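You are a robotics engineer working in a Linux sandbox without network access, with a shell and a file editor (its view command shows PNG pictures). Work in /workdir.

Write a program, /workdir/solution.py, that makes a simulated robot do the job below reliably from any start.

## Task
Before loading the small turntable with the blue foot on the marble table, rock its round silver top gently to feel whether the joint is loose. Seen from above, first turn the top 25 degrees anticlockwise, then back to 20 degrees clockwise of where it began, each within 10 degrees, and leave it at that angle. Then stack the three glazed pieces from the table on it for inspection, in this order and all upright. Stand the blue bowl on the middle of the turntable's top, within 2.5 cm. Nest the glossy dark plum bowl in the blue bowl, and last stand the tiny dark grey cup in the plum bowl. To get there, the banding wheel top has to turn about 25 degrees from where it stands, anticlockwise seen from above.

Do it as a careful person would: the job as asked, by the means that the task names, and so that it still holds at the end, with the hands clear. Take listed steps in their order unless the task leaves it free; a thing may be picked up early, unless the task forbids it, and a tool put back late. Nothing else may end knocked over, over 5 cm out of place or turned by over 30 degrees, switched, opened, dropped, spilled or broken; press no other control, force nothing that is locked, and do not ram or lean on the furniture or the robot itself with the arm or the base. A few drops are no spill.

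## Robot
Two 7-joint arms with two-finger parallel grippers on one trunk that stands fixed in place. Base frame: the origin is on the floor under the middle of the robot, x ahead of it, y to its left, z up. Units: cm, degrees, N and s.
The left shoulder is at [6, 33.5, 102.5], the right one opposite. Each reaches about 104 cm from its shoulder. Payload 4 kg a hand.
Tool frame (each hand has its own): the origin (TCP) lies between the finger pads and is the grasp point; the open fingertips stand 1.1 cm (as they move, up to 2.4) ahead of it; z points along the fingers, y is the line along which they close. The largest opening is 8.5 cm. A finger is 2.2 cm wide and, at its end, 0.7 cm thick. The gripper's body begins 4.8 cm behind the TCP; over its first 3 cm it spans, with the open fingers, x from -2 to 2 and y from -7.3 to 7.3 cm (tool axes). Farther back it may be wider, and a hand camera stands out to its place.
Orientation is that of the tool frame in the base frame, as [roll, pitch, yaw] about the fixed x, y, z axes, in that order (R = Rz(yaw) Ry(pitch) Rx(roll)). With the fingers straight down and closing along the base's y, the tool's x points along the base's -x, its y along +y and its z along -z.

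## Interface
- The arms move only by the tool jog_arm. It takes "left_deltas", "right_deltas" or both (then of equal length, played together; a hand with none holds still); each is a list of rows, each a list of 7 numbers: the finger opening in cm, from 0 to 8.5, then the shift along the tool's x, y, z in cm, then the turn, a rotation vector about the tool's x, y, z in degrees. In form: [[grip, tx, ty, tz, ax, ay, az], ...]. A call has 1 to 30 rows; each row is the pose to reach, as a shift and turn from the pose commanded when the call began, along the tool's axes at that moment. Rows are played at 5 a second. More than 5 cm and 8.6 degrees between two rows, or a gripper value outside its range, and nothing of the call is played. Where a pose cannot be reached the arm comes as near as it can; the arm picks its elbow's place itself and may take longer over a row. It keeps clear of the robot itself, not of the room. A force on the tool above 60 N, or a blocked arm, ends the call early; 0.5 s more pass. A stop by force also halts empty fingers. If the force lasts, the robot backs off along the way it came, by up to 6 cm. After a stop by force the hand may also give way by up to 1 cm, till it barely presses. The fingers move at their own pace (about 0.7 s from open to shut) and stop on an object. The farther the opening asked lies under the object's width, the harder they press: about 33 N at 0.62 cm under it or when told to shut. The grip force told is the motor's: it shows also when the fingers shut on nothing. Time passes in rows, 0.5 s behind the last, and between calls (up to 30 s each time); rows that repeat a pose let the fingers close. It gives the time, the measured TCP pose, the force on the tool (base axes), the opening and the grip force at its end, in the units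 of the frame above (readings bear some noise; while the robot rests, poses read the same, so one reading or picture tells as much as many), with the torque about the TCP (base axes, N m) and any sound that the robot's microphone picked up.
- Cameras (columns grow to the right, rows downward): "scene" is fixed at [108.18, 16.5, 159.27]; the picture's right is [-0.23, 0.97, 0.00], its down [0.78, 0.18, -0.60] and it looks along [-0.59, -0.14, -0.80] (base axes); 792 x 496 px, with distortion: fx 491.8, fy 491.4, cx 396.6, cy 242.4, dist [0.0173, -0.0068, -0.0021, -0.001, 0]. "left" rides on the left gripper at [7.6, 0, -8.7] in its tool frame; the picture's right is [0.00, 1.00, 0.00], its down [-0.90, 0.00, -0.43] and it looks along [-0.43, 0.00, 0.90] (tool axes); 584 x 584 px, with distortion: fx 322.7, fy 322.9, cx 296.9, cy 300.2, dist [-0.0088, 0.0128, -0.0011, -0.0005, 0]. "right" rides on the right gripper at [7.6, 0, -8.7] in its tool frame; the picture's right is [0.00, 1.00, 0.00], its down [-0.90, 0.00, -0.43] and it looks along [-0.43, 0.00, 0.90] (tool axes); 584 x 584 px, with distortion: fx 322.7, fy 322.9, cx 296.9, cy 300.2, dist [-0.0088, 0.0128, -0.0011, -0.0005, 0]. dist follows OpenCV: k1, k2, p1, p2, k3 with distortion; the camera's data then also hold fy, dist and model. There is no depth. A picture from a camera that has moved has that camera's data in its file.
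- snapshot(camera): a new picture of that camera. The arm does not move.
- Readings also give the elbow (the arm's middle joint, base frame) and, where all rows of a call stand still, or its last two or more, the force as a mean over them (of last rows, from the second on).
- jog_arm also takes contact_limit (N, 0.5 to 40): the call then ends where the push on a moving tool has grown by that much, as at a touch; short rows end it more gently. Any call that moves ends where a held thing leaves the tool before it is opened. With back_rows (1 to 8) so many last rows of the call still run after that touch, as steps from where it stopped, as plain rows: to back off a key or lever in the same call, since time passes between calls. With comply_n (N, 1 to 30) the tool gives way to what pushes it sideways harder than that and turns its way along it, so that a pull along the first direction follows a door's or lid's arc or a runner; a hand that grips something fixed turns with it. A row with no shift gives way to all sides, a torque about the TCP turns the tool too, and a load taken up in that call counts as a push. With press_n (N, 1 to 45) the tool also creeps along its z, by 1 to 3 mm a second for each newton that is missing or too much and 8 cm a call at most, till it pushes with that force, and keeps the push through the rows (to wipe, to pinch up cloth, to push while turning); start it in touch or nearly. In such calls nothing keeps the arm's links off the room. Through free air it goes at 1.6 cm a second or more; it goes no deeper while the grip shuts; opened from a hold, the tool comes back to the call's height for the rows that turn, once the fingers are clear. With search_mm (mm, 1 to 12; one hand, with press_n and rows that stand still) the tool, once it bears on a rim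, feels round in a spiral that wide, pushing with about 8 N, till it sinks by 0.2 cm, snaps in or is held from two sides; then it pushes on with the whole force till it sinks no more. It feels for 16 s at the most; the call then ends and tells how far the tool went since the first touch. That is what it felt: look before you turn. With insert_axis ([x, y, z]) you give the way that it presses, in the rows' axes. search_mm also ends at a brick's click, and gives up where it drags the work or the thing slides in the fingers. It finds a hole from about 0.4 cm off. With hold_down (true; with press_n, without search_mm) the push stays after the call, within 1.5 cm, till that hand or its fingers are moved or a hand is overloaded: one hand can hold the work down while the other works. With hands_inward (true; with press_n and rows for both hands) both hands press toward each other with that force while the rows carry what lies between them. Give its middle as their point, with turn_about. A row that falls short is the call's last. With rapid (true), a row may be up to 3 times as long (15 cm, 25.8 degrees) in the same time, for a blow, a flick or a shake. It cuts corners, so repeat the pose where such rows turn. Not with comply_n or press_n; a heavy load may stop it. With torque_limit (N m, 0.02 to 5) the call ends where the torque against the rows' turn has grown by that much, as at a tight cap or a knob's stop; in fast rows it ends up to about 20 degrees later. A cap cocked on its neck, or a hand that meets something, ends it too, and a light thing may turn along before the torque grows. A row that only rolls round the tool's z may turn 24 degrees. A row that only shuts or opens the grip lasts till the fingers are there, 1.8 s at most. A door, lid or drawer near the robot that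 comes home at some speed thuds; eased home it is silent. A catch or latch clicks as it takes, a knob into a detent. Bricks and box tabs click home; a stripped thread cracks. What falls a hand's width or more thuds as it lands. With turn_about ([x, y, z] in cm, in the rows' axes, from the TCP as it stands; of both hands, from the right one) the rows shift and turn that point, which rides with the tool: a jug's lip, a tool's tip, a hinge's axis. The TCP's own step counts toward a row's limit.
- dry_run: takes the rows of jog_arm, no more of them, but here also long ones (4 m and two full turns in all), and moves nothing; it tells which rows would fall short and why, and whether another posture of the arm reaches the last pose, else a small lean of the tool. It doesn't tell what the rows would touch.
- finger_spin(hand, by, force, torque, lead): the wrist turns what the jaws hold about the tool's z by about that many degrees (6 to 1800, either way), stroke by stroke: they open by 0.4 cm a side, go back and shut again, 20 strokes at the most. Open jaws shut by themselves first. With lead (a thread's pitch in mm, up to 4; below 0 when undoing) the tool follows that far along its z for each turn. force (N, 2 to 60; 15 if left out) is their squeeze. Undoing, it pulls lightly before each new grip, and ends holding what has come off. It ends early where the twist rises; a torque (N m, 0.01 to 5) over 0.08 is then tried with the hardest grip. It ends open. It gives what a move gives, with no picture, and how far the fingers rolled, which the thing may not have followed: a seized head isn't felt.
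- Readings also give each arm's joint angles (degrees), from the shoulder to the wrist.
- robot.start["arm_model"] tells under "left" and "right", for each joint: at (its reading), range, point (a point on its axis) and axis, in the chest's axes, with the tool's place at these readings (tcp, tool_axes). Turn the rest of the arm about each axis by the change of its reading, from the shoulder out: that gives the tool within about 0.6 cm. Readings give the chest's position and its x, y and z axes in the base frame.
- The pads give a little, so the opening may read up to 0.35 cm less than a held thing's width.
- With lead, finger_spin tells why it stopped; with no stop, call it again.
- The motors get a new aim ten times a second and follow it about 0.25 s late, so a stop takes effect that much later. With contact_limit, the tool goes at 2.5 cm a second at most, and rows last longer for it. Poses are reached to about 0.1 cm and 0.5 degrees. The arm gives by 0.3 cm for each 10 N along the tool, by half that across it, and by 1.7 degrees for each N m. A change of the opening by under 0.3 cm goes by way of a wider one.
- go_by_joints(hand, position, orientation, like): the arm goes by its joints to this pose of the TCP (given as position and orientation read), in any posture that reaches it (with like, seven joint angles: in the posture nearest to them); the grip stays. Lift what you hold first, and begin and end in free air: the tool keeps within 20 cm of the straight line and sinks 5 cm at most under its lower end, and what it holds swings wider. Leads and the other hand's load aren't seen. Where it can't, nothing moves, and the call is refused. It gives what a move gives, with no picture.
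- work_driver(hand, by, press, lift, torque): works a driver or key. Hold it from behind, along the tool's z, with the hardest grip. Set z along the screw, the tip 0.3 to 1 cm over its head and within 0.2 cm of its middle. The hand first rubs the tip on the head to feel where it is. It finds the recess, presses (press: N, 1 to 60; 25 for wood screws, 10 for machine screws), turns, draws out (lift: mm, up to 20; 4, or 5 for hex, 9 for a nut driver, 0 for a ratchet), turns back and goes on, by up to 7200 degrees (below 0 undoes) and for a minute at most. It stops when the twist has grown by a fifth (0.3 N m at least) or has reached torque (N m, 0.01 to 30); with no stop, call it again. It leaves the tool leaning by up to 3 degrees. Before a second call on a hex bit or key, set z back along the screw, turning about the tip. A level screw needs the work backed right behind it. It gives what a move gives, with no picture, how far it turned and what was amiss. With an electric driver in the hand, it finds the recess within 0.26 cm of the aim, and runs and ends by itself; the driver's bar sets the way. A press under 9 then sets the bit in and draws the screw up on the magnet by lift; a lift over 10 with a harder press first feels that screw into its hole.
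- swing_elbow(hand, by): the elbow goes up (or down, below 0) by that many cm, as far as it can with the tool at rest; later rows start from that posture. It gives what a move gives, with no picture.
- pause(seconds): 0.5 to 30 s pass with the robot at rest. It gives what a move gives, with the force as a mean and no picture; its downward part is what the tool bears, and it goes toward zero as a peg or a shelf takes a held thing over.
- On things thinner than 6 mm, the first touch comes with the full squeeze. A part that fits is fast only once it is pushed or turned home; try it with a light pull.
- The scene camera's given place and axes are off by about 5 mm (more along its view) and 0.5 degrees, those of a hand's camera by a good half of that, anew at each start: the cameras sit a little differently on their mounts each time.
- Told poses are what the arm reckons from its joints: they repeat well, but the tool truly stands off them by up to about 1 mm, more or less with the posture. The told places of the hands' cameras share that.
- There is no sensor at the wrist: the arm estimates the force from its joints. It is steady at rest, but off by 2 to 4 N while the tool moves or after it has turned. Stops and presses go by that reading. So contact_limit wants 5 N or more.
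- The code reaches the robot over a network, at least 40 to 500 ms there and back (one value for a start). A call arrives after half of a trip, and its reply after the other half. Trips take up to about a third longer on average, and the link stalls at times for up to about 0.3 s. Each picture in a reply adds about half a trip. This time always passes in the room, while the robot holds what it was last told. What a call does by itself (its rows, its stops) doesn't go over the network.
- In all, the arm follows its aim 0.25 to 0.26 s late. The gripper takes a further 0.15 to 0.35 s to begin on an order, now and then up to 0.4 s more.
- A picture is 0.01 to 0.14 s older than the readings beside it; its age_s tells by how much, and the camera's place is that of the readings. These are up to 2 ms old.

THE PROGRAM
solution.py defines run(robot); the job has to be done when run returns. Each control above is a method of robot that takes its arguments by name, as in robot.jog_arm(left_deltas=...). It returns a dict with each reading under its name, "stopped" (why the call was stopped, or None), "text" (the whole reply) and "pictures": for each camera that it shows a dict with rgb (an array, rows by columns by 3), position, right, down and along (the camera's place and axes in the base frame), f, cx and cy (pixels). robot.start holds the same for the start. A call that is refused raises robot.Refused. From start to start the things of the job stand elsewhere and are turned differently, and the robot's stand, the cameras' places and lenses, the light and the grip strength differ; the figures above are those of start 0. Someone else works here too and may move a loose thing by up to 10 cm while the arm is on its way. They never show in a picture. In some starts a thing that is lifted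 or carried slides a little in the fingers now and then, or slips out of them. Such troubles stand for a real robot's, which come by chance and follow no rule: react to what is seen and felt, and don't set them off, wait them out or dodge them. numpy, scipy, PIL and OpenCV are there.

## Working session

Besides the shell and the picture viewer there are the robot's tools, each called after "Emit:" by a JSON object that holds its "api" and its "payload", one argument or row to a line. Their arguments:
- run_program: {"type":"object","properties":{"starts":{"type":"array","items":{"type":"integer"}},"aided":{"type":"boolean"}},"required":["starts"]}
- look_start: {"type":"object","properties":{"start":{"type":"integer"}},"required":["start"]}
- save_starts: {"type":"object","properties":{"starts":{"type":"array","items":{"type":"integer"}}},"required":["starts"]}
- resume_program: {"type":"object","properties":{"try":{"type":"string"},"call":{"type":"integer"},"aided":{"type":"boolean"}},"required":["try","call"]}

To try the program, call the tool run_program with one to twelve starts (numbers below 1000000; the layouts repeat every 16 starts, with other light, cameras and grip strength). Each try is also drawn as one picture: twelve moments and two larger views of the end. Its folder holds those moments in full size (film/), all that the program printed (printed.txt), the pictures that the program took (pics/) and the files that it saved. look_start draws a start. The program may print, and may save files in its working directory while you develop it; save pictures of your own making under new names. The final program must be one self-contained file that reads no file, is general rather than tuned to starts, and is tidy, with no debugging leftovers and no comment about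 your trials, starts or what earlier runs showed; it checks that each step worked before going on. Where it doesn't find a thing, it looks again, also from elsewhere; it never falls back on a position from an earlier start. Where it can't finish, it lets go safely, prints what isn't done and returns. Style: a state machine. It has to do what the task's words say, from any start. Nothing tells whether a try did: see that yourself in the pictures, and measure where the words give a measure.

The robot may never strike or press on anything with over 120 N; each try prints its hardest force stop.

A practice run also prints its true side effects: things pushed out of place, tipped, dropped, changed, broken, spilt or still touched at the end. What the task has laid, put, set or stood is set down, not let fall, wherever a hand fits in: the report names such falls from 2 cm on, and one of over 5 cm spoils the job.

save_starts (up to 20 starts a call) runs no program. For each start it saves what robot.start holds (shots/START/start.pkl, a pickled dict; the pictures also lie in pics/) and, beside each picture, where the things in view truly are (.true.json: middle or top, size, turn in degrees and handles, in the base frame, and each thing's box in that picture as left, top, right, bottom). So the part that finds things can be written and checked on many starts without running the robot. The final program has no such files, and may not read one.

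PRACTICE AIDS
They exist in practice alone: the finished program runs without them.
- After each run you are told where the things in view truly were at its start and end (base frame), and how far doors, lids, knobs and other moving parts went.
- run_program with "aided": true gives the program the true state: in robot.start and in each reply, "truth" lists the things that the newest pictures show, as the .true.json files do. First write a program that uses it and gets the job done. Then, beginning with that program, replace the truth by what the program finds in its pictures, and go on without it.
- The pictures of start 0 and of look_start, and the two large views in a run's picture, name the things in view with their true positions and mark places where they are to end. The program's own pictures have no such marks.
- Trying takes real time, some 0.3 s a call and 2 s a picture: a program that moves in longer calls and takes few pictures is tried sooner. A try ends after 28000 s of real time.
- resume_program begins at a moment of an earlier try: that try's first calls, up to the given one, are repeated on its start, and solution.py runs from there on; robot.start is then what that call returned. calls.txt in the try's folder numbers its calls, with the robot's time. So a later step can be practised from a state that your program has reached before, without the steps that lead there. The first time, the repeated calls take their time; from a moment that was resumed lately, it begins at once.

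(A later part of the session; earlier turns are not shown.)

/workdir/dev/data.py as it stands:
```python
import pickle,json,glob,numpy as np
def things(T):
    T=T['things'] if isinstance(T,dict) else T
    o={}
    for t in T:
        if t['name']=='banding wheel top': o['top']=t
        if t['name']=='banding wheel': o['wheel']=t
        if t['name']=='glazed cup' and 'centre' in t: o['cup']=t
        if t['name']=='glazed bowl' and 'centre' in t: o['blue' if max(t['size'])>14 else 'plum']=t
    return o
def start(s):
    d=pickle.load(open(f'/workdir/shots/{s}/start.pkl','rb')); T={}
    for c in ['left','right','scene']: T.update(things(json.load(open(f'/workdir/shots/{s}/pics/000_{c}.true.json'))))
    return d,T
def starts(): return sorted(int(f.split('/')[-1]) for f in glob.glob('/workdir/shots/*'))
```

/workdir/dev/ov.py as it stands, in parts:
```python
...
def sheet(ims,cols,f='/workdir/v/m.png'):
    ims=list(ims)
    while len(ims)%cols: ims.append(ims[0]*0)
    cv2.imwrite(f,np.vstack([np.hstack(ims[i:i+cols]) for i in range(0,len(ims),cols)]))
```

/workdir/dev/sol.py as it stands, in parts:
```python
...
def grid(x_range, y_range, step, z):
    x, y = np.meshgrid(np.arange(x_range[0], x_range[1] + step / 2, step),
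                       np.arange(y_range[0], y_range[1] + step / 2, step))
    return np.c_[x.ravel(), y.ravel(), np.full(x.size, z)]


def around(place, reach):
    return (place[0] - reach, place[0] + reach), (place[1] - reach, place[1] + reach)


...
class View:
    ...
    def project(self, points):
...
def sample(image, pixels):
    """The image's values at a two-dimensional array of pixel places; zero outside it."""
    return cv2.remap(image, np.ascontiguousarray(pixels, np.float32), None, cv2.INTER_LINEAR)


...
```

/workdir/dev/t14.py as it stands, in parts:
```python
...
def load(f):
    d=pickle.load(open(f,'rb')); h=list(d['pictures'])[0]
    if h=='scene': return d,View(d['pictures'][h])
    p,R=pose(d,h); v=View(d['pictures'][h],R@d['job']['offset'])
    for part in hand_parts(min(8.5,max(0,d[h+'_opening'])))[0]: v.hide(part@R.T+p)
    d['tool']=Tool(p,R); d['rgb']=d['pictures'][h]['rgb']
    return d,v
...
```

```bash
cd /workdir; cat dev/p2_motion.py
```

```text
# ---------------------------------------------------------------- moving

Tool = namedtuple("Tool", "position rotation")

SHOULDER = np.array([6.0, 33.5, 102.5])
WRIST_TO_TCP = 30.95
STRETCH = (28.0, 71.3)  # Least and most distance from shoulder to wrist.
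WIDE_OPEN = 8.5

# Steps per row.
BRISK, STEADY, SLOW, CREEP = 3.0, 1.8, 0.5, 0.15


class Snag(Exception):
    """A step did not go as it should."""


def facing(camera_bearing, pointing=-UP):
    """The tool's rotation with its camera on that side, then tipped to point that way."""
    across = heading(camera_bearing)
    return turn(swing(-UP, pointing)) @ np.c_[across, np.cross(-UP, across), -UP]


def attitude(rotation):
    """The reverse of facing: the camera's bearing, and the tip as a rotation vector."""
    tip = swing(-UP, rotation[:, 2])
    return bearing(turn(-tip) @ rotation[:, 0]), tip


def tipped(toward, degrees):
    """The downward direction, tipped toward a bearing."""
    return heading(toward) * np.sin(np.radians(degrees)) - UP * np.cos(np.radians(degrees))


def shifted(tool, shift):
    return Tool(tool.position + shift, tool.rotation)


def backed(tool, distance):
    return shifted(tool, -distance * tool.rotation[:, 2])


def to_base(points, tool):
    return points @ tool.rotation.T + tool.position


def pose_in_tool(pose, tool):
    return Pose((pose.foot - tool.position) @ tool.rotation, pose.axis @ tool.rotation)


def pose_in_base(pose, tool):
    return Pose(to_base(pose.foot, tool), tool.rotation @ pose.axis)


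class Arm:
    """One arm with its gripper and camera. Both arms share the newest readings."""

    def __init__(self, robot, readings, name):
        self.robot, self.readings, self.name = robot, readings, name
        self.side = 1 if name == "left" else -1
        self.shoulder = SHOULDER * [1, self.side, 1]
        self.grip = WIDE_OPEN
        self.camera_offset, self.offset_support = np.zeros(3), 0.8

    def call(self, control, **arguments):
        reply = getattr(self.robot, control)(**arguments)
        self.readings.update(reply)
        return reply

    def reading(self, key):
        return np.asarray(self.readings[f"{self.name}_{key}"], float)

    @property
    def tool(self):
        rotation = Rotation.from_euler("xyz", self.reading("orientation"), degrees=True)
        return Tool(self.reading("position"), rotation.as_matrix())

    @property
    def opening(self):
        return float(np.clip(self.reading("opening"), 0.0, WIDE_OPEN))

    def to_wrist(self, tool):
        return backed(tool, WRIST_TO_TCP).position - self.shoulder

    def roll(self, tool):
        """About the angle of the last joint in that pose."""
        return self.side * wrap(bearing(self.to_wrist(tool)) - attitude(tool.rotation)[0])

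    def strain(self, tool):
        """How awkward a pose is for the arm; infinite where it is out of reach."""
        stretch, roll = np.linalg.norm(self.to_wrist(tool)), self.roll(tool)
        if not STRETCH[0] <= stretch <= STRETCH[1] or abs(roll) > 155:
            return np.inf
        return 3 * ramp(stretch, 40.0, STRETCH[0]) + 0.5 * ramp(stretch, 68.0, STRETCH[1]) + abs(roll - 110) / 90

    def within_reach(self, tool):
        """The pose, drawn level toward the shoulder as far as the arm's length demands."""
        wrist = self.to_wrist(tool)
        excess = np.linalg.norm(flat(wrist)) - np.sqrt(STRETCH[1] ** 2 - wrist[2] ** 2)
        return shifted(tool, -max(excess, 0.0) * unit(flat(wrist)))

    def jog(self, rows, **options):
        """Play rows of a shift and a turn; tells why the call was stopped, if it was."""
        deltas = [[float(value) for value in (self.grip, *row)] for row in rows]
        return self.call("jog_arm", **{f"{self.name}_deltas": deltas}, **options)["stopped"]

    def path(self, goal, step):
        """Poses along a straight, eased line to the goal, turning the way that the last joint allows."""
        start = self.tool
        (first, first_tip), (last, last_tip) = attitude(start.rotation), attitude(goal.rotation)
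        about = (wrap(bearing(self.to_wrist(goal)) - bearing(self.to_wrist(start)))
                 + self.side * (self.reading("joint angles")[6] - self.roll(goal)))
        spin = about + wrap(last - first - about)
        degrees = abs(spin) + np.linalg.norm(last_tip - first_tip)
        rows = max(np.linalg.norm(goal.position - start.position) / step, degrees / min(8.0, 2.0 + 2.5 * step))
        shares = np.linspace(0.0, 1.0, int(1.4 * rows) + 2)[1:]
        shares -= 0.4 * np.sin(2 * np.pi * shares) / (2 * np.pi)
        return [Tool(start.position + share * (goal.position - start.position),
                     turn(first_tip + share * (last_tip - first_tip)) @ facing(first + share * spin))
                for share in shares]

    def follow(self, goal, step, **options):
        """Go toward the goal; tells why the arm was stopped, if it was."""
        origin, poses = self.tool, self.path(goal, step)
        while poses:
            leg, poses = poses[:22], poses[22:]
            stopped = self.jog([(*(position - origin.position) @ origin.rotation,
                                 *Rotation.from_matrix(origin.rotation.T @ rotation).as_rotvec(degrees=True))
                                for position, rotation in leg], **options)
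            if stopped:
                return stopped
            origin = self.tool
        return None

    def move(self, goal, step=BRISK, **options):
        """Go to the goal through free air."""
        stopped = self.follow(goal, step, **options)
        if stopped or np.linalg.norm(self.tool.position - goal.position) > 1.0:
            raise Snag(f"the {self.name} arm did not get where it should: {stopped or 'it fell short'}")

        self.grip = opening
        self.jog([np.zeros(6)] * 3)

    def look(self):
        picture = self.call("snapshot", camera=self.name)["pictures"][self.name]
        if self.opening > 8.0:
            offset, support = camera_offset(View(picture), *self.tool, self.opening)
            if support > self.offset_support:
                self.camera_offset, self.offset_support = offset, support
        view = View(picture, self.tool.rotation @ self.camera_offset)
        for part in hand_parts(self.opening)[0]:
            view.hide(to_base(part, self.tool))
        return view

    def hide_in(self, view):
        """Mask this arm in the picture of another camera."""
        for part in sum(hand_parts(self.opening), []):
            view.hide(to_base(part, self.tool), margin=4)
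        joints = [self.shoulder, self.reading("elbow"), backed(self.tool, WRIST_TO_TCP).position]
        cube = np.array(list(product((-5.0, 5.0), repeat=3)))
        for near, far in zip(joints, joints[1:]):
            view.hide(np.vstack([near + cube, far + cube]))


# ---------------------------------------------------------------- choosing a grasp

Jaws = namedtuple("Jaws", "ready squeeze release")  # Openings.
Grasp = namedtuple("Grasp", "arm tool jaws fit_for_stack")
Cylinder = namedtuple("Cylinder", "top radius")

ACROSS_THE_CUP = Jaws(7.0, 3.8, 5.8)

# For a pinch at the rim: the wall's radius, its flare, how deep the fingertips go, and the openings.
PINCH = {
    "blue": (6.9, 16.0, 2.3, Jaws(4.0, 0.0, 4.0)),
    "plum": (6.2, 13.0, 1.4, Jaws(4.0, 0.0, 4.0)),
    "cup": (2.05, 0.0, 2.0, Jaws(2.2, 0.0, 2.2)),
}

# With more slant than this the hand would meet the stack when it sets the piece on it.
MOST_SLANT = {"blue": 45, "plum": 0, "cup": 20}


def holds(name, pose):
    """Ways to hold a piece: the tool's pose, the openings, the slant about the closing line, and a cost."""
    frame = turn(swing(UP, pose.axis))
    slants = (0, 10, -10, 20, -20, 30, -30, 45, -45)
    wall, flare, depth, jaws = PINCH[name]
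    for inward in bearing(pose.axis) + np.arange(0.0, 360.0, 15.0):
        rim = placed(UP * height(name) - wall * heading(inward), pose)
        cost = 5.0 if name == "cup" else abs(wrap(inward)) / 60
        for side, (slant, extra) in product((90, -90), [(0, 5), (0, 10), *((slant, 0) for slant in slants)]):
            rotation = frame @ facing(inward + side, tipped(inward, flare + extra)) @ turn([0, slant, 0])
            yield backed(Tool(rim, rotation), tip_reach(WALL) - depth), jaws, slant, cost + extra / 5
        for slant in slants if name == "cup" else ():
            rotation = frame @ facing(inward) @ turn([0, slant, 0])
            yield backed(Tool(pose.foot + 2.8 * pose.axis, rotation), 0.9), ACROSS_THE_CUP, slant, 0.0


@lru_cache
def hand_points(opening):
    """Points that fill the hand, in the tool frame."""
    shares = np.linspace(0.0, 1.0, 4)
    weights = np.array([np.einsum("i,j,k->ijk", *([1 - s, s] for s in triple)).ravel()
                        for triple in product(shares, repeat=3)])
    return np.vstack([weights @ part for part in sum(hand_parts(opening), [])])


def clearance(points, cylinders):
    """The least distance from the points to any of these upright cylinders."""
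    gaps = [np.hypot(np.maximum(np.linalg.norm(points[:, :2] - top[:2], axis=1) - size, 0.0),
                     np.maximum(points[:, 2] - top[2], 0.0)).min() for top, size in cylinders]
    return min(gaps, default=np.inf)


class Clutter:
    """The other things on the table. A point may lie in one where every picture shows one behind it."""

    def __init__(self, views, cup):
        self.maps = []
        for view in views:
            table = cv2.erode(view.tabletop() * view.visible, np.ones((7, 7), np.uint8))
            known = np.maximum.reduce([view.likeness(stuff) for stuff in ("pale", "blue", "plum", "clay")])
            marks = table * (known < 0.5)
            if cup is not None:
                body = placed(shell("cup", 12) * 1.5 - UP, cup)
                cv2.fillConvexPoly(marks, cv2.convexHull(view.project(body).astype(np.int32)), 0.0)
            marks = cv2.dilate(cv2.erode(marks, np.ones((3, 3), np.uint8)), np.ones((19, 19), np.uint8))
            self.maps.append((view, cv2.blur(marks, (11, 11))))

    def risk(self, points):
        """The share of the points that may lie in or next to a thing."""
        return np.prod([view.at(marks, points) for view, marks in self.maps], axis=0).mean()


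def choose_grasp(arms, name, pose, cylinders, clutter, table_z):
    """The least awkward grasp that an arm reaches with room to spare, or None."""
    options = []
    for (tool, jaws, slant, cost), arm in product(holds(name, pose), arms):
        fit_for_stack = abs(slant) <= MOST_SLANT[name]
        cost += abs(slant) / 12 + arm.strain(tool) + abs(pose.foot[1] - arm.shoulder[1]) / 10
        options.append((cost + (0.0 if fit_for_stack else 8.0), Grasp(arm, tool, jaws, fit_for_stack)))
    best, least = None, np.inf
    for cost, grasp in sorted(options, key=lambda option: option[0]):
        if cost >= least:
            break
        hand = hand_points(grasp.jaws.ready)
        swept = np.vstack([to_base(hand, backed(grasp.tool, distance)) for distance in (0.0, 2.5, 5.0)])
        room = clearance(swept, cylinders)
        if room > 0.6 and swept[:, 2].min() > table_z + 0.5:
            cost += 3 * ramp(room, 2.5, 0.6) + min(500 * clutter.risk(swept), 6.0)
            if cost < least:
                best, least = grasp, cost
    return best


def upright_hold(arm, held, foot, cylinders):
    """The easiest tool pose in which the held piece stands upright with its foot at that place."""
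    level = turn(swing(arm.tool.rotation @ held.axis, UP)) @ arm.tool.rotation
    hand = hand_points(WIDE_OPEN)

    def cost(tool):
        return (arm.strain(tool) + abs(arm.roll(tool) - arm.roll(arm.tool)) / 120
                + 20 * ramp(clearance(to_base(hand, tool), cylinders), 2.5, 0.0))

    rotations = [turn(UP * degrees) @ level for degrees in range(0, 360, 10)]
    return min((Tool(foot - rotation @ held.foot, rotation) for rotation in rotations), key=cost)


def spare_place(view, name, near, arm, cylinders):
    """A roomy, bare place on the table close to a given one and in easy reach, or None."""
    places = grid(*WORK_AREA, 2.0, near[2])
    pattern = np.vstack([circle(r, 16) for r in np.linspace(1.0, radius(name) + 4.0, 4)])
    bare = mean_at(view, view.likeness("pale") * view.tabletop(), places, pattern) > 0.98
    roomy = [place for place in places[bare] if 45.0 < span(place, arm.shoulder) < 68.0
             and clearance(place[None], cylinders) > radius(name) + 8.0]
    return min(roomy, key=lambda place: span(place, near) + span(place, arm.shoulder), default=None)
```

```bash
cd /workdir; cat dev/p3_job.py
```

```text
# ---------------------------------------------------------------- the job

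ROCKING = (25.0, -20.0)  # Anticlockwise from where the top began; it stays at the last.
ANGLE_SLACK, ANGLE_LIMIT = 4.0, 10.0
CENTRE_SLACK, CENTRE_LIMIT = 1.5, 2.5
MOST_LEAN = 12.0
MOST_VISITS = 9  # To one state, for one step of the job.

DUTY = {
    "blue": "stand the blue bowl on the middle of the turntable",
    "plum": "nest the plum bowl in the blue bowl",
    "cup": "stand the cup in the plum bowl",
}


class State(Enum):
    FIND_WHEEL = auto()
    INSPECT = auto()
    TURN_WHEEL = auto()
    FIND_PIECE = auto()
    APPROACH = auto()
    PICK_UP = auto()
    CARRY = auto()
    SET_DOWN = auto()
    RECOVER = auto()
    FINISH = auto()


class Job:
    """The state machine. Each state is the method of its name, which returns the next state."""

    def __init__(self, robot):
        readings = dict(robot.start)
        self.troubles = (Snag, robot.Refused)
        self.arms = [Arm(robot, readings, name) for name in ("left", "right")]
        self.table_z = TABLE_Z
        self.wheel = None  # The middle of its top.
        self.first_smear = None
        self.angle = None
        self.aims = list(ROCKING)  # The angles that the top has yet to reach.
        self.stack = {}  # The poses of the pieces that are in place.
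        self.loose = {}  # The poses of the others, as last seen.
        self.scene = self.clutter = None
        self.grasp = None
        self.held = None  # The pose of the piece in the tool frame.
        self.target = None  # Where its foot is to go.
        self.hitch = None

    def run(self):
        state, visits = State.FIND_WHEEL, Counter()
        while state is not State.FINISH and visits[state, self.piece] < MOST_VISITS:
            visits[state, self.piece] += 1
            try:
                state = getattr(self, state.name.lower())()
            except self.troubles as trouble:
                state, self.hitch = State.RECOVER, str(trouble)
        self.finish()

    # ---- states

    def find_wheel(self):
        """Spot the wheel in the scene and confirm it with a hand camera; else search the table."""
        for arm in self.arms:
            self.park(arm)
        z = self.table_z + WHEEL_HEIGHT
        self.look_at_scene()
        for place in self.on_table(spot_wheel(self.scene, WORK_AREA, z))[:3] + self.viewpoints():
            self.wheel = find_wheel(self.look_from_above(place), around(place, 30.0), z)
            if self.wheel is not None:
                return State.INSPECT
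        raise Snag("the turntable was not found")

    def inspect(self):
        """See how the top is turned and what stands on it, and decide what comes next."""
        for aside in (0.0, -25.0, 15.0):
            self.arm.move(self.viewing(self.wheel, 22.5, aside))
            view = self.arm.look()
            self.read_stack(view)
            if self.read_wheel(view):
                break
        if self.aims:
            if self.angle is None:
                self.hitch = "the turn of the top could not be seen"
                return State.FIND_WHEEL
            if abs(self.angle - self.aims[0]) <= ANGLE_SLACK:
                self.aims.pop(0)
        if list(self.stack) == ["blue"] and span(self.stack["blue"].foot, self.wheel) > CENTRE_SLACK:
            self.loose["blue"] = self.stack.pop("blue")
            return State.APPROACH
        if self.aims or (self.angle is not None and abs(self.angle - ROCKING[-1]) > ANGLE_SLACK):
            return State.TURN_WHEEL
        return State.FIND_PIECE if self.piece else State.FINISH

    def turn_wheel(self):
        """Rest the fingertips on the top, or on the middle of its load, and turn it with the wrist."""
        arm = self.arm
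        if "cup" in self.stack:
            spot, arm.grip = mouth("cup", self.stack["cup"]), 3.5
        else:
            spot, arm.grip = self.seat(), 2.5 if self.stack else WIDE_OPEN
        rotation = facing(bearing(spot - arm.shoulder) - arm.side * 125)
        touch = Tool(spot + UP * tip_reach(arm.grip), rotation)
        arm.move(shifted(touch, UP * 9.0))
        arm.move(shifted(touch, UP * 1.5), STEADY)
        if not arm.follow(shifted(touch, -UP * 1.5), CREEP, contact_limit=5):
            raise Snag("the fingers did not meet the turntable")
        while True:
            aim = self.aims[0] if self.aims else ROCKING[-1]
            by = float(np.clip(self.angle - aim, -60.0, 60.0))
            angles = [0.0, 0.0, *np.linspace(0.0, by, int(abs(by) / 2.5) + 3), by]
            stopped = arm.jog([(0, 0, 0, 0, 0, angle) for angle in angles], press_n=8)
            if stopped or len(self.aims) < 2:
                break
            if not self.read_wheel(arm.look()) or abs(self.angle - aim) > ANGLE_SLACK:
                break
            self.aims.pop(0)
        arm.move(shifted(arm.tool, UP * 0.9), CREEP)
        arm.move(shifted(arm.tool, UP * 8.0), STEADY)
        arm.grip = WIDE_OPEN
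        return State.INSPECT

    def find_piece(self):
        """Spot the loose pieces in the scene and confirm the next with a hand camera; else search for it."""
        name = self.piece
        self.look_at_scene()
        spots = {other: self.on_table(spot_piece(self.scene, other, WORK_AREA, self.table_z))
                 for other in PIECES if other not in self.stack}
        self.loose.update({other: Pose(places[0], UP) for other, places in spots.items() if places})
        for place in spots[name][:3] + self.viewpoints():
            view = self.look_from_above(place)
            poses = {other: find_piece(view, other, around(place, 30.0), self.table_z) for other in spots}
            self.loose.update({other: pose for other, pose in poses.items() if pose})
            if poses[name]:
                self.clutter = Clutter([self.scene, view], self.loose.get("cup"))
                return State.APPROACH
        raise Snag("the next piece was not found standing on the table")

    def approach(self):
        """Bring the open fingers just over the piece, and see that it still stands there."""
        name, pose = self.piece, self.loose[self.piece]
        self.grasp = choose_grasp(self.arms, name, pose, self.obstacles(), self.clutter, self.table_z)
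        if self.grasp is None:
            raise Snag("no hand gets at the next piece")
        self.take(self.grasp.arm)
        self.arm.grip = self.grasp.jaws.ready
        self.arm.move(self.arm.within_reach(backed(self.grasp.tool, 16.0)))
        self.arm.move(backed(self.grasp.tool, 5.0), STEADY)
        return State.PICK_UP if self.follow_piece() else self.back_off(State.FIND_PIECE)

    def pick_up(self):
        """Lower the fingers round the piece, look once more, grip it and lift it."""
        arm, name = self.arm, self.piece
        arm.move(self.grasp.tool, SLOW, contact_limit=10)
        if not self.follow_piece():
            return self.back_off(State.FIND_PIECE)
        arm.set_grip(self.grasp.jaws.squeeze)
        self.held = pose_in_tool(self.loose[name], arm.tool)
        self.check_grip()
        arm.move(arm.within_reach(shifted(arm.tool, UP * 2.0)), SLOW)
        return State.CARRY

    def carry(self):
        """Carry the piece over its seat, or to a roomier place where the grasp does not suit the stack."""
        arm, name = self.arm, self.piece
        self.read_hold(arm.look())
        foot = pose_in_base(self.held, arm.tool).foot
        if self.grasp.fit_for_stack:
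            self.target, obstacles = self.seat(), []
        else:
            obstacles = self.obstacles()
            self.target = spare_place(self.scene, name, flat(foot) + UP * self.table_z, arm, obstacles)
            if self.target is None:
                raise Snag("there is no room to take a better hold of the piece")
        goal = upright_hold(arm, self.held, self.target, obstacles)
        clear_z = self.summit() + (3.5 if name == "cup" else 2.5)
        arm.move(arm.within_reach(shifted(arm.tool, UP * max(clear_z - foot[2], 0.0))), STEADY)
        arm.move(arm.within_reach(shifted(goal, UP * (clear_z - self.target[2]))), STEADY)
        return State.SET_DOWN

    def set_down(self):
        """Level the piece, centre it over its seat, lower it and let go."""
        arm, name = self.arm, self.piece
        view = arm.look()
        self.read_hold(view)
        if self.grasp.fit_for_stack:
            self.read_seat(view)
            self.target = self.seat()
        arm.move(self.standing(self.target + UP * (1.5 if name == "blue" else 3.0)), 2 * SLOW)
        self.read_hold(arm.look())
        if name == "cup":
            arm.follow(self.standing(self.target - UP * 0.6), CREEP, contact_limit=5)
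        else:
            goal = self.standing(self.target + UP * 0.15)
            if name == "plum" and self.grasp.fit_for_stack:
                # No finger fits between the bowls, so the outer one stays just over the blue rim.
                lowest = to_base(np.vstack(hand_parts(arm.opening)[0]), goal)[:, 2].min()
                goal = shifted(goal, UP * max(self.summit() + 0.15 - lowest, 0.0))
            arm.follow(goal, 2 * CREEP, contact_limit=10)
        arm.set_grip(self.grasp.jaws.release)
        self.held = None
        return self.back_off(State.INSPECT if self.grasp.fit_for_stack else State.FIND_PIECE)

    def recover(self):
        """After a snag, go on with a piece that is still held; else get clear and take stock."""
        if self.holding():
            return State.CARRY
        if self.held:
            self.held = None
            self.arm.set_grip(self.grasp.jaws.release)
        return self.back_off(State.FIND_WHEEL if self.wheel is None else State.INSPECT)

    def finish(self):
        """Put back what is still held, take the hands clear, and tell how the job stands."""
        try:
            if self.holding():
                self.arm.move(self.arm.within_reach(shifted(self.grasp.tool, UP * 17.0)), STEADY)
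                self.arm.follow(self.grasp.tool, SLOW, contact_limit=8)
                self.arm.set_grip(self.grasp.jaws.release)
            self.back_off(State.FINISH)
            for arm in self.arms:
                self.park(arm)
        except self.troubles as trouble:
            print(f"Not done: take the hands clear ({trouble}).")
        undone = self.undone()
        for duty in undone:
            print(f"Not done: {duty}.")
        if not undone:
            print(f"Done: the top was rocked and stands at {self.angle:+.0f} degrees, with the pieces stacked on it.")
        elif self.hitch:
            print(f"The last trouble was that {self.hitch}.")

    # ---- what is known

    @property
    def piece(self):
        """The next piece to go on the stack, if any."""
        return next((name for name in PIECES if name not in self.stack), None)

    def seat(self):
        """Where the next piece's foot belongs."""
        if not self.stack:
            return self.wheel
        below = list(self.stack.values())[-1]
        return below.foot + FLOOR * below.axis

    def summit(self):
        """The height of the wheel with its load."""
        return max([self.wheel[2]] + [placed(shell(name, 12), pose)[:, 2].max() for name, pose in self.stack.items()])

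    def obstacles(self):
        pieces = {**self.loose, **self.stack}
        return [Cylinder(self.wheel, WHEEL_RADIUS)] + [
            Cylinder(mouth(name, pose), radius(name) + 0.2) for name, pose in pieces.items() if name != self.piece]

    def holding(self):
        return self.held is not None and self.arm.opening > self.grasp.jaws.squeeze + 0.12

    def undone(self):
        duties = [f"turn the top to {aim:+.0f} degrees" for aim in self.aims]
        if not self.aims and self.angle is None:
            duties.append("confirm that the top has kept its angle")
        elif not self.aims and abs(self.angle - ROCKING[-1]) > ANGLE_LIMIT:
            duties.append(f"leave the top at {ROCKING[-1]:+.0f} degrees")
        if "blue" in self.stack and span(self.stack["blue"].foot, self.wheel) > CENTRE_LIMIT:
            duties.append(DUTY["blue"])
        return duties + [DUTY[name] for name in PIECES if name not in self.stack]

    # ---- looking

    def look_at_scene(self):
        self.scene = View(self.arm.call("snapshot", camera="scene")["pictures"]["scene"])
        for arm in self.arms:
            arm.hide_in(self.scene)

    def on_table(self, places):
        table = cv2.dilate(self.scene.tabletop(), np.ones((9, 9), np.uint8))
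        return [place for place in places if self.scene.at(table, flat(place) + UP * self.table_z)[0] > 0.5]

    def viewpoints(self):
        """Places whose views together cover the work area, the nearest first."""
        places = grid((55.0, 80.0), (-25.0, 25.0), 25.0, self.table_z)
        return sorted(places, key=lambda place: span(place, self.arm.tool.position))

    def viewing(self, place, over_table, aside=0.0):
        """A tool pose whose camera sees the place aslant, ahead of the fingers."""
        side = bearing(place - self.arm.shoulder) - self.arm.side * (145.0 + aside)
        position = flat(place) + 6.0 * heading(side) + UP * (self.table_z + over_table)
        return self.arm.within_reach(Tool(position, facing(side, tipped(side + 180.0, 20.0))))

    def look_from_above(self, place):
        self.take(min(self.arms, key=lambda arm: span(place, arm.shoulder)))
        self.arm.move(self.viewing(place, 34.0))
        return self.arm.look()

    def read_stack(self, view):
        """Note which pieces stand in place, from the bottom up, and mask them in the picture."""
        self.stack = {}
        for name in PIECES:
            seat = self.seat()
            pose = None if name == "plum" else find_piece(view, name, around(seat, radius(name)), seat[2])
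            if pose is None and name != "cup":
                fit = fit_piece(view, name, Pose(seat, UP), IN_A_BOWL if self.stack else ON_A_LEVEL, reach=2.0)
                pose = fit.pose if fit.support > 0.6 and fit.seen > 0.4 else None
            if pose is None or lean(pose.axis) > MOST_LEAN:
                break
            self.stack[name] = pose
        for name, pose in self.stack.items():
            view.hide(placed(shell(name, 36), pose), margin=3)

    def read_wheel(self, view):
        """Note the top's middle and its angle; tells whether both were seen."""
        self.angle = None
        middle = fit_rings(view, self.wheel, 2.0)
        if middle is not None:
            self.wheel = middle
            smear = read_smear(view, middle)
            self.first_smear = self.first_smear or smear
            self.angle = smear_turn(self.first_smear, smear)
        return self.angle is not None

    def read_seat(self, view):
        """Find what the held piece is to stand on, in the picture that also shows that piece."""
        view.hide(placed(shell(self.piece, 36), pose_in_base(self.held, self.arm.tool)), margin=4)
        if self.stack:
            name, pose = list(self.stack.items())[-1]
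            fit = fit_piece(view, name, pose)
            if fit.support > 0.6 and fit.seen > 0.25:
                self.stack[name] = fit.pose
        else:
            middle = fit_rings(view, self.wheel, 2.0)
            self.wheel = self.wheel if middle is None else middle

    def read_hold(self, view):
        """Note how the piece now sits in the fingers."""
        self.check_grip()
        name, tool = self.piece, self.arm.tool
        prior = HELD_ACROSS if self.grasp.jaws is ACROSS_THE_CUP else PINCHED
        fit = fit_piece(view, name, pose_in_base(self.held, tool), prior, backed(tool, -1.5).position, tool.rotation)
        if fit.support > 0.5:
            self.held = pose_in_tool(fit.pose, tool)

    def follow_piece(self):
        """Look at the piece again; tells whether it stands about where the grasp expects it."""
        name, before = self.piece, self.loose[self.piece]
        fit = fit_piece(self.arm.look(), name, before)
        if fit.support < 0.5 or span(fit.pose.foot, before.foot) > 0.8:
            return False
        self.loose[name] = fit.pose
        self.grasp = self.grasp._replace(tool=shifted(self.grasp.tool, fit.pose.foot - before.foot))
        return True

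    # ---- small moves

    def check_grip(self):
        if not self.holding():
            raise Snag("the piece is not in the fingers")

    def standing(self, foot):
        """The tool pose nearest the present one that has the held piece upright with its foot there."""
        rotation = self.arm.tool.rotation
        rotation = turn(swing(rotation @ self.held.axis, UP)) @ rotation
        return Tool(foot - rotation @ self.held.foot, rotation)

    def back_off(self, then):
        """Draw the empty hand out along its fingers till it is over everything of the job."""
        arm = self.arm
        rise = self.table_z + 21.0 - arm.tool.position[2]
        if rise > 0.0:
            arm.move(backed(arm.tool, 3.0), SLOW)
            arm.move(arm.within_reach(backed(arm.tool, max(rise / -arm.tool.rotation[2, 2] - 3.0, 0.0))))
        arm.grip = WIDE_OPEN
        return then

    def take(self, arm):
        """Work on with this arm, with the other out of its way."""
        if arm is not self.arm:
            self.park(self.arm)
        self.arm = arm

    def park(self, arm):
        arm.grip = WIDE_OPEN
        rest = Tool(np.array([40.0, 36.0 * arm.side, self.table_z + 34.0]), facing(-135.0 * arm.side))
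        if span(arm.tool.position, rest.position) > 0.5:
            arm.move(rest)


def run(robot):
    Job(robot).run()
```

```bash
cd /workdir; cat dev/mk.sh dev/trace.py dev/e4.py dev/t14.py dev/t15.py dev/ov.py; ls runs runs/008_start2
```

```text
cd /workdir; cat dev/p1_vision.py dev/p2_motion.py dev/p3_job.py > dev/sol.py
if [ "$1" = final ]; then cp dev/sol.py solution.py; else cat dev/sol.py dev/trace.py $2 > solution.py; fi
python -c "import ast;ast.parse(open('solution.py').read())"


# ======== development tracing (not part of the final program)
import pickle as _pk, time as _time, traceback as _tb
np.set_printoptions(precision=2, suppress=True, linewidth=250)
_LOG = open('log.txt', 'w'); _T = {}; _J = []
def _log(*a): print(*a, file=_LOG, flush=True)
def _things(T):
    T = T['things'] if isinstance(T, dict) else T
    o = {}
    for t in T:
        if t['name'] == 'banding wheel top': o['top'] = t
        if t['name'] == 'banding wheel': o['wheel'] = t
        if t['name'] == 'glazed cup' and 'centre' in t: o['cup'] = t
        if t['name'] == 'glazed bowl' and 'centre' in t: o['blue' if max(t['size']) > 14 else 'plum'] = t
    return o
class _Spy:
    def __init__(s, r): s.r = r; s.start = r.start; s.Refused = r.Refused; s.n = 0; s.last = dict(r.start); s.seen = {}
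    def __getattr__(s, c):
        def f(**k):
            s.n += 1
            rep = getattr(s.r, c)(**k); s.last.update(rep); l = s.last
            if rep.get('truth'): _T.update(_things(rep['truth']))
            h = 'left' if 'left_deltas' in k or k.get('camera') == 'left' or k.get('hand') == 'left' else 'right'
            o = f"  {s.n} {c[:4]} {k.get('camera', h)[0]} t={l['time_s']}"
            if c != 'snapshot':
                o += f" P={l[h+'_position']} o={l[h+'_opening']} F={l[h+'_contact_force']} J6,7={l[h+'_joint angles'][5:]}"
            for n, t in _T.items():
                v = t.get('now') if n == 'top' else (t['centre'], t.get('yaw'), t.get('tilt'))
                if s.seen.get(n) != v: o += f" {n}={v}"
                s.seen[n] = v
            _log(o.replace(', ', ','), (rep.get('stopped') or '')[:90])
            if c == 'snapshot':
                j = _J[0]
                _pk.dump({**l, 'pictures': {k['camera']: rep['pictures'][k['camera']]}, 'T': dict(_T), 'job': dict(wheel=j.wheel, piece=j.piece, held=j.held and tuple(j.held), offset=j.arm.camera_offset,
                    stack={a: tuple(b) for a, b in j.stack.items()}, loose={a: tuple(b) for a, b in j.loose.items()})}, open(f"snap{s.n:03d}_{k['camera']}_{_J[1]}-{j.piece}.pkl", 'wb'))
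            return rep
        return f
def _err(n, p):
    c = p.foot + p.axis * height(n) / 2
    return f"{n}@{c} lean {lean(p.axis):.1f}" + (f" err {c - _T[n]['centre']} true {_T[n]['tilt']}" if n in _T else '')
def _wrap(name, after):
    g = getattr(Job, name)
    def f(self, *a):
        if name.upper() in State.__members__: _J[1] = name.replace('_', ''); _log(name.upper(), self.piece)
        try: r = g(self, *a)
        except Exception as e:
            if name.upper() in State.__members__: _log('!! SNAG', name, repr(e))
            raise
        if after: _log('    >', name, after(self, r))
        return r
    setattr(Job, name, f)
for _s in State: _wrap(_s.name.lower(), None)
_wrap('read_stack', lambda j, r: ' | '.join(_err(n, p) for n, p in j.stack.items()))
_wrap('read_wheel', lambda j, r: f"{j.wheel} angle {j.angle}" + (f" true {_T['top']['now'] - 90:.1f}" if 'top' in _T else ''))
_wrap('read_hold', lambda j, r: f"{j.held.foot} " + _err(j.piece, pose_in_base(j.held, j.arm.tool)))
_wrap('read_seat', lambda j, r: f"{r} {j.seat()}")
_wrap('follow_piece', lambda j, r: f"{r} " + _err(j.piece, j.loose[j.piece]))
_cg = choose_grasp
def choose_grasp(arms, name, pose, cyl, clutter, z):
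    t = _time.process_time(); g = _cg(arms, name, pose, cyl, clutter, z)
    if g:
        pts = to_base(hand_points(g.jaws.ready), g.tool); b, tip = attitude(g.tool.rotation)
        _log(f"    > grasp {g.arm.name} {g.jaws.ready} cam {b:.0f} tip {np.linalg.norm(tip):.0f} inward {bearing(pose.foot - g.tool.position):.0f} roll {g.arm.roll(g.tool):.0f} stretch {np.linalg.norm(g.arm.to_wrist(g.tool)):.1f} fit {g.fit_for_stack} room {clearance(pts, cyl):.1f} risk {clutter.risk(pts):.4f} {_time.process_time() - t:.1f}s", _err(name, pose))
    return g
def run(robot):
    j = Job(_Spy(robot)); _J[:] = [j, '']
    try: j.run()
    except Exception: _log(_tb.format_exc()); raise
    _log('END', j.undone(), {n: (t['centre'], t.get('tilt'), t.get('now')) for n, t in _T.items()})
def run(robot):
    j = Job(_Spy(robot)); _J[:] = [j, 'x']; j.arm=a=j.arms[1]; a.look()
    j.wheel=W=np.array([*_T['top']['centre'][:2],82.4])
    for b,D,H,t in [(205,19,16,25),(205,22,14,30),(205,17,12,42),(205,23,10,35),(185,20,13,35)]:
        R=facing(b,tipped(b+180,t)); cam=W+D*heading(b)+UP*H
        _J[1]=f'{b}_{D}_{H}'
        a.move(Tool(cam-R@[7.6,0,-8.7],R)); a.look()
from ov import *
from data import *
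from sol import *
def load(f):
    d=pickle.load(open(f,'rb')); h=list(d['pictures'])[0]
    if h=='scene': return d,View(d['pictures'][h])
    p,R=pose(d,h); v=View(d['pictures'][h],R@d['job']['offset'])
    for part in hand_parts(min(8.5,max(0,d[h+'_opening'])))[0]: v.hide(part@R.T+p)
    d['tool']=Tool(p,R); d['rgb']=d['pictures'][h]['rgb']
    return d,v
if __name__=='__main__':
  ims=[]
  for r in sys.argv[1:]:
    fs=sorted(glob.glob(f'runs/{r}/snap*inspect*.pkl'))
    for f in fs[1:4]:
        d,v=load(f); W=np.array([*d['T']['top']['centre'][:2],82.4])
        px=v.project(grid(*around(W,9),0.04,82.4)).reshape(451,451,2)
        im=(np.clip(sample(v.rgb,px),0,1)**.6*255).astype(np.uint8)[...,::-1].copy(); cv2.putText(im,str(d['T']['top']['now']),(5,20),0,.6,(0,200,0),2)
        if f==fs[2]: ims.append(cv2.resize(d['rgb'][...,::-1],(451,451)))
        ims.append(im)
  sheet(ims,4)
from t14 import *
RAD=np.arange(1.0,6.3,0.05)
def rs(view,middle,s1,s2,mode):
    size=321
    px=view.project(grid(*around(middle,8.0),0.05,middle[2])).reshape(size,size,2)
    r,g,b=cv2.split(sample(view.rgb,px)); known=(sample(view.visible,px)>.99).astype(np.float32)
    w=np.log((r+.05)/(b+.05)) if mode==0 else -np.log(b+.05)
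    polar=np.array([circle(x,360)[:,:2] for x in RAD])/0.05+size//2
    k=sample(cv2.erode(known,np.ones((5,5))),polar)>.99
    p=sample(cv2.GaussianBlur(w,(0,0),s1/0.05),polar)*k
    from scipy.ndimage import gaussian_filter1d as G
    p=(p-G(p,s2,axis=1,mode='wrap')/(G(k*1.,s2,axis=1,mode='wrap')+1e-6))*k
    return p,k
def st(before,now):
    def overlap(a, b): return np.fft.irfft(RAD @ (np.conj(np.fft.rfft(a, axis=1)) * np.fft.rfft(b, axis=1)))
    (a, ak), (b, bk) = before, now
    return overlap(a, b) / np.sqrt(np.abs(overlap(a * a, bk) * overlap(ak, b * b)) + 1e-6)
if __name__=='__main__':
  ims=[]
  for r in ['007_start0','007_start2','007_start11']:
    fs=sorted(glob.glob(f'runs/{r}/snap*inspect*.pkl'))[:7]; V=[]
    for f in fs:
        d,v=load(f); W=d['job']['wheel']
        p=find_piece(v,'blue',around(W,3),82.4)
        if p: v.hide(placed(shell('blue',36),p),3)
        V.append((v,fit_rings(v,W,1),d['T']['top']['now']-90,p is not None))
    for mode in (0,1):
      for s1,s2 in [(.07,3),(.1,6)]:
        ref=rs(*V[0][:2],s1,s2,mode); o=f'{r} {mode} {s1} {s2}'
        for v,W,t,on in V[1:]:
            if not on: continue
            n=rs(v,W,s1,s2,mode); m=st(ref,n); b=m.argmax(); o+=f' | {t:.0f}: {wrap(b):.0f} {m[b]:.2f} ({m[int(round(t))%360]:.2f})'
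        print(o)
import sys; sys.path.insert(0,'/workdir/dev')
import numpy as np,cv2
def pose(d,h):
    from scipy.spatial.transform import Rotation
    return np.array(d[h+'_position']),Rotation.from_euler('xyz',d[h+'_orientation'],degrees=True).as_matrix()
def draw(V,v,name,poses,size=480,like=True,txt=''):
    u=v.project(V.placed(V.shell(name,72),poses[0])); c=(u.min(0)+u.max(0))/2; r=(u.max(0)-u.min(0)).max()*.68
    S=size/(2*r); M=np.array([[S,0,-(c[0]-r)*S],[0,S,-(c[1]-r)*S]])
    out=[]
    for img in [(np.clip(v.rgb/1.1,0,1)**.6*255).astype(np.uint8)[...,::-1]]+([np.dstack([v.likeness(name)*255,v.likeness(name)*255*v.visible,(1-v.visible)*90+v.likeness(name)*160]).astype(np.uint8)] if like else []):
        im=cv2.warpAffine(np.ascontiguousarray(img),M,(size,size),flags=cv2.INTER_CUBIC)
        for p,col in zip(poses,[(0,255,0),(0,0,255),(255,255,0)]):
            pts,_=V.outline(v,V.placed(V.shell(name,72),p),90)
            for q in np.vstack([v.project(pts),v.project(V.placed(V.circle(V.PROFILE[name][-1,0],40,V.height(name)),p))]): cv2.circle(im,tuple(int(x) for x in M@[*q,1]),1,col,-1)
        cv2.putText(im,txt,(4,16),0,.5,(0,160,0),2); out.append(im)
    return np.hstack(out)
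def sheet(ims,cols,f='/workdir/v/m.png'):
    ims=list(ims)
    while len(ims)%cols: ims.append(ims[0]*0)
    cv2.imwrite(f,np.vstack([np.hstack(ims[i:i+cols]) for i in range(0,len(ims),cols)]))
runs:
002_start0
003_start0
003_start1
004_start2
004_start4
004_start5
004_start6
004_start7
004_start8
007_start0
007_start11
007_start2
008_start2

runs/008_start2:
calls.txt
film
film.png
log.txt
pics
printed.txt
snap001_right_x-blue.pkl
snap003_right_205_19_16-blue.pkl
snap005_right_205_22_14-blue.pkl
snap007_right_205_17_12-blue.pkl
snap009_right_205_23_10-blue.pkl
snap011_right_185_20_13-blue.pkl
solution.py
```

```bash
cd /workdir; cat > dev/t16.py <<'E'
from t14 import *
ims=[];rs_=[]
fs=['runs/007_start2/snap007_left_inspect-blue.pkl']+sorted(glob.glob('runs/008_start2/snap*_right_[12]*.pkl'))
for f in fs:
    d,v=load(f); W=np.array([*d['T']['top']['centre'][:2],82.4])
    px=v.project(grid(*around(W,9),0.04,82.4)).reshape(451,451,2)
    im=(np.clip(sample(v.rgb,px),0,1)**.6*255).astype(np.uint8)[...,::-1].copy()
    ims+= [cv2.resize(d['rgb'][...,::-1],(451,451)),im]
sheet(ims,4)
E
python dev/t16.py
```

```text
(no output)
```

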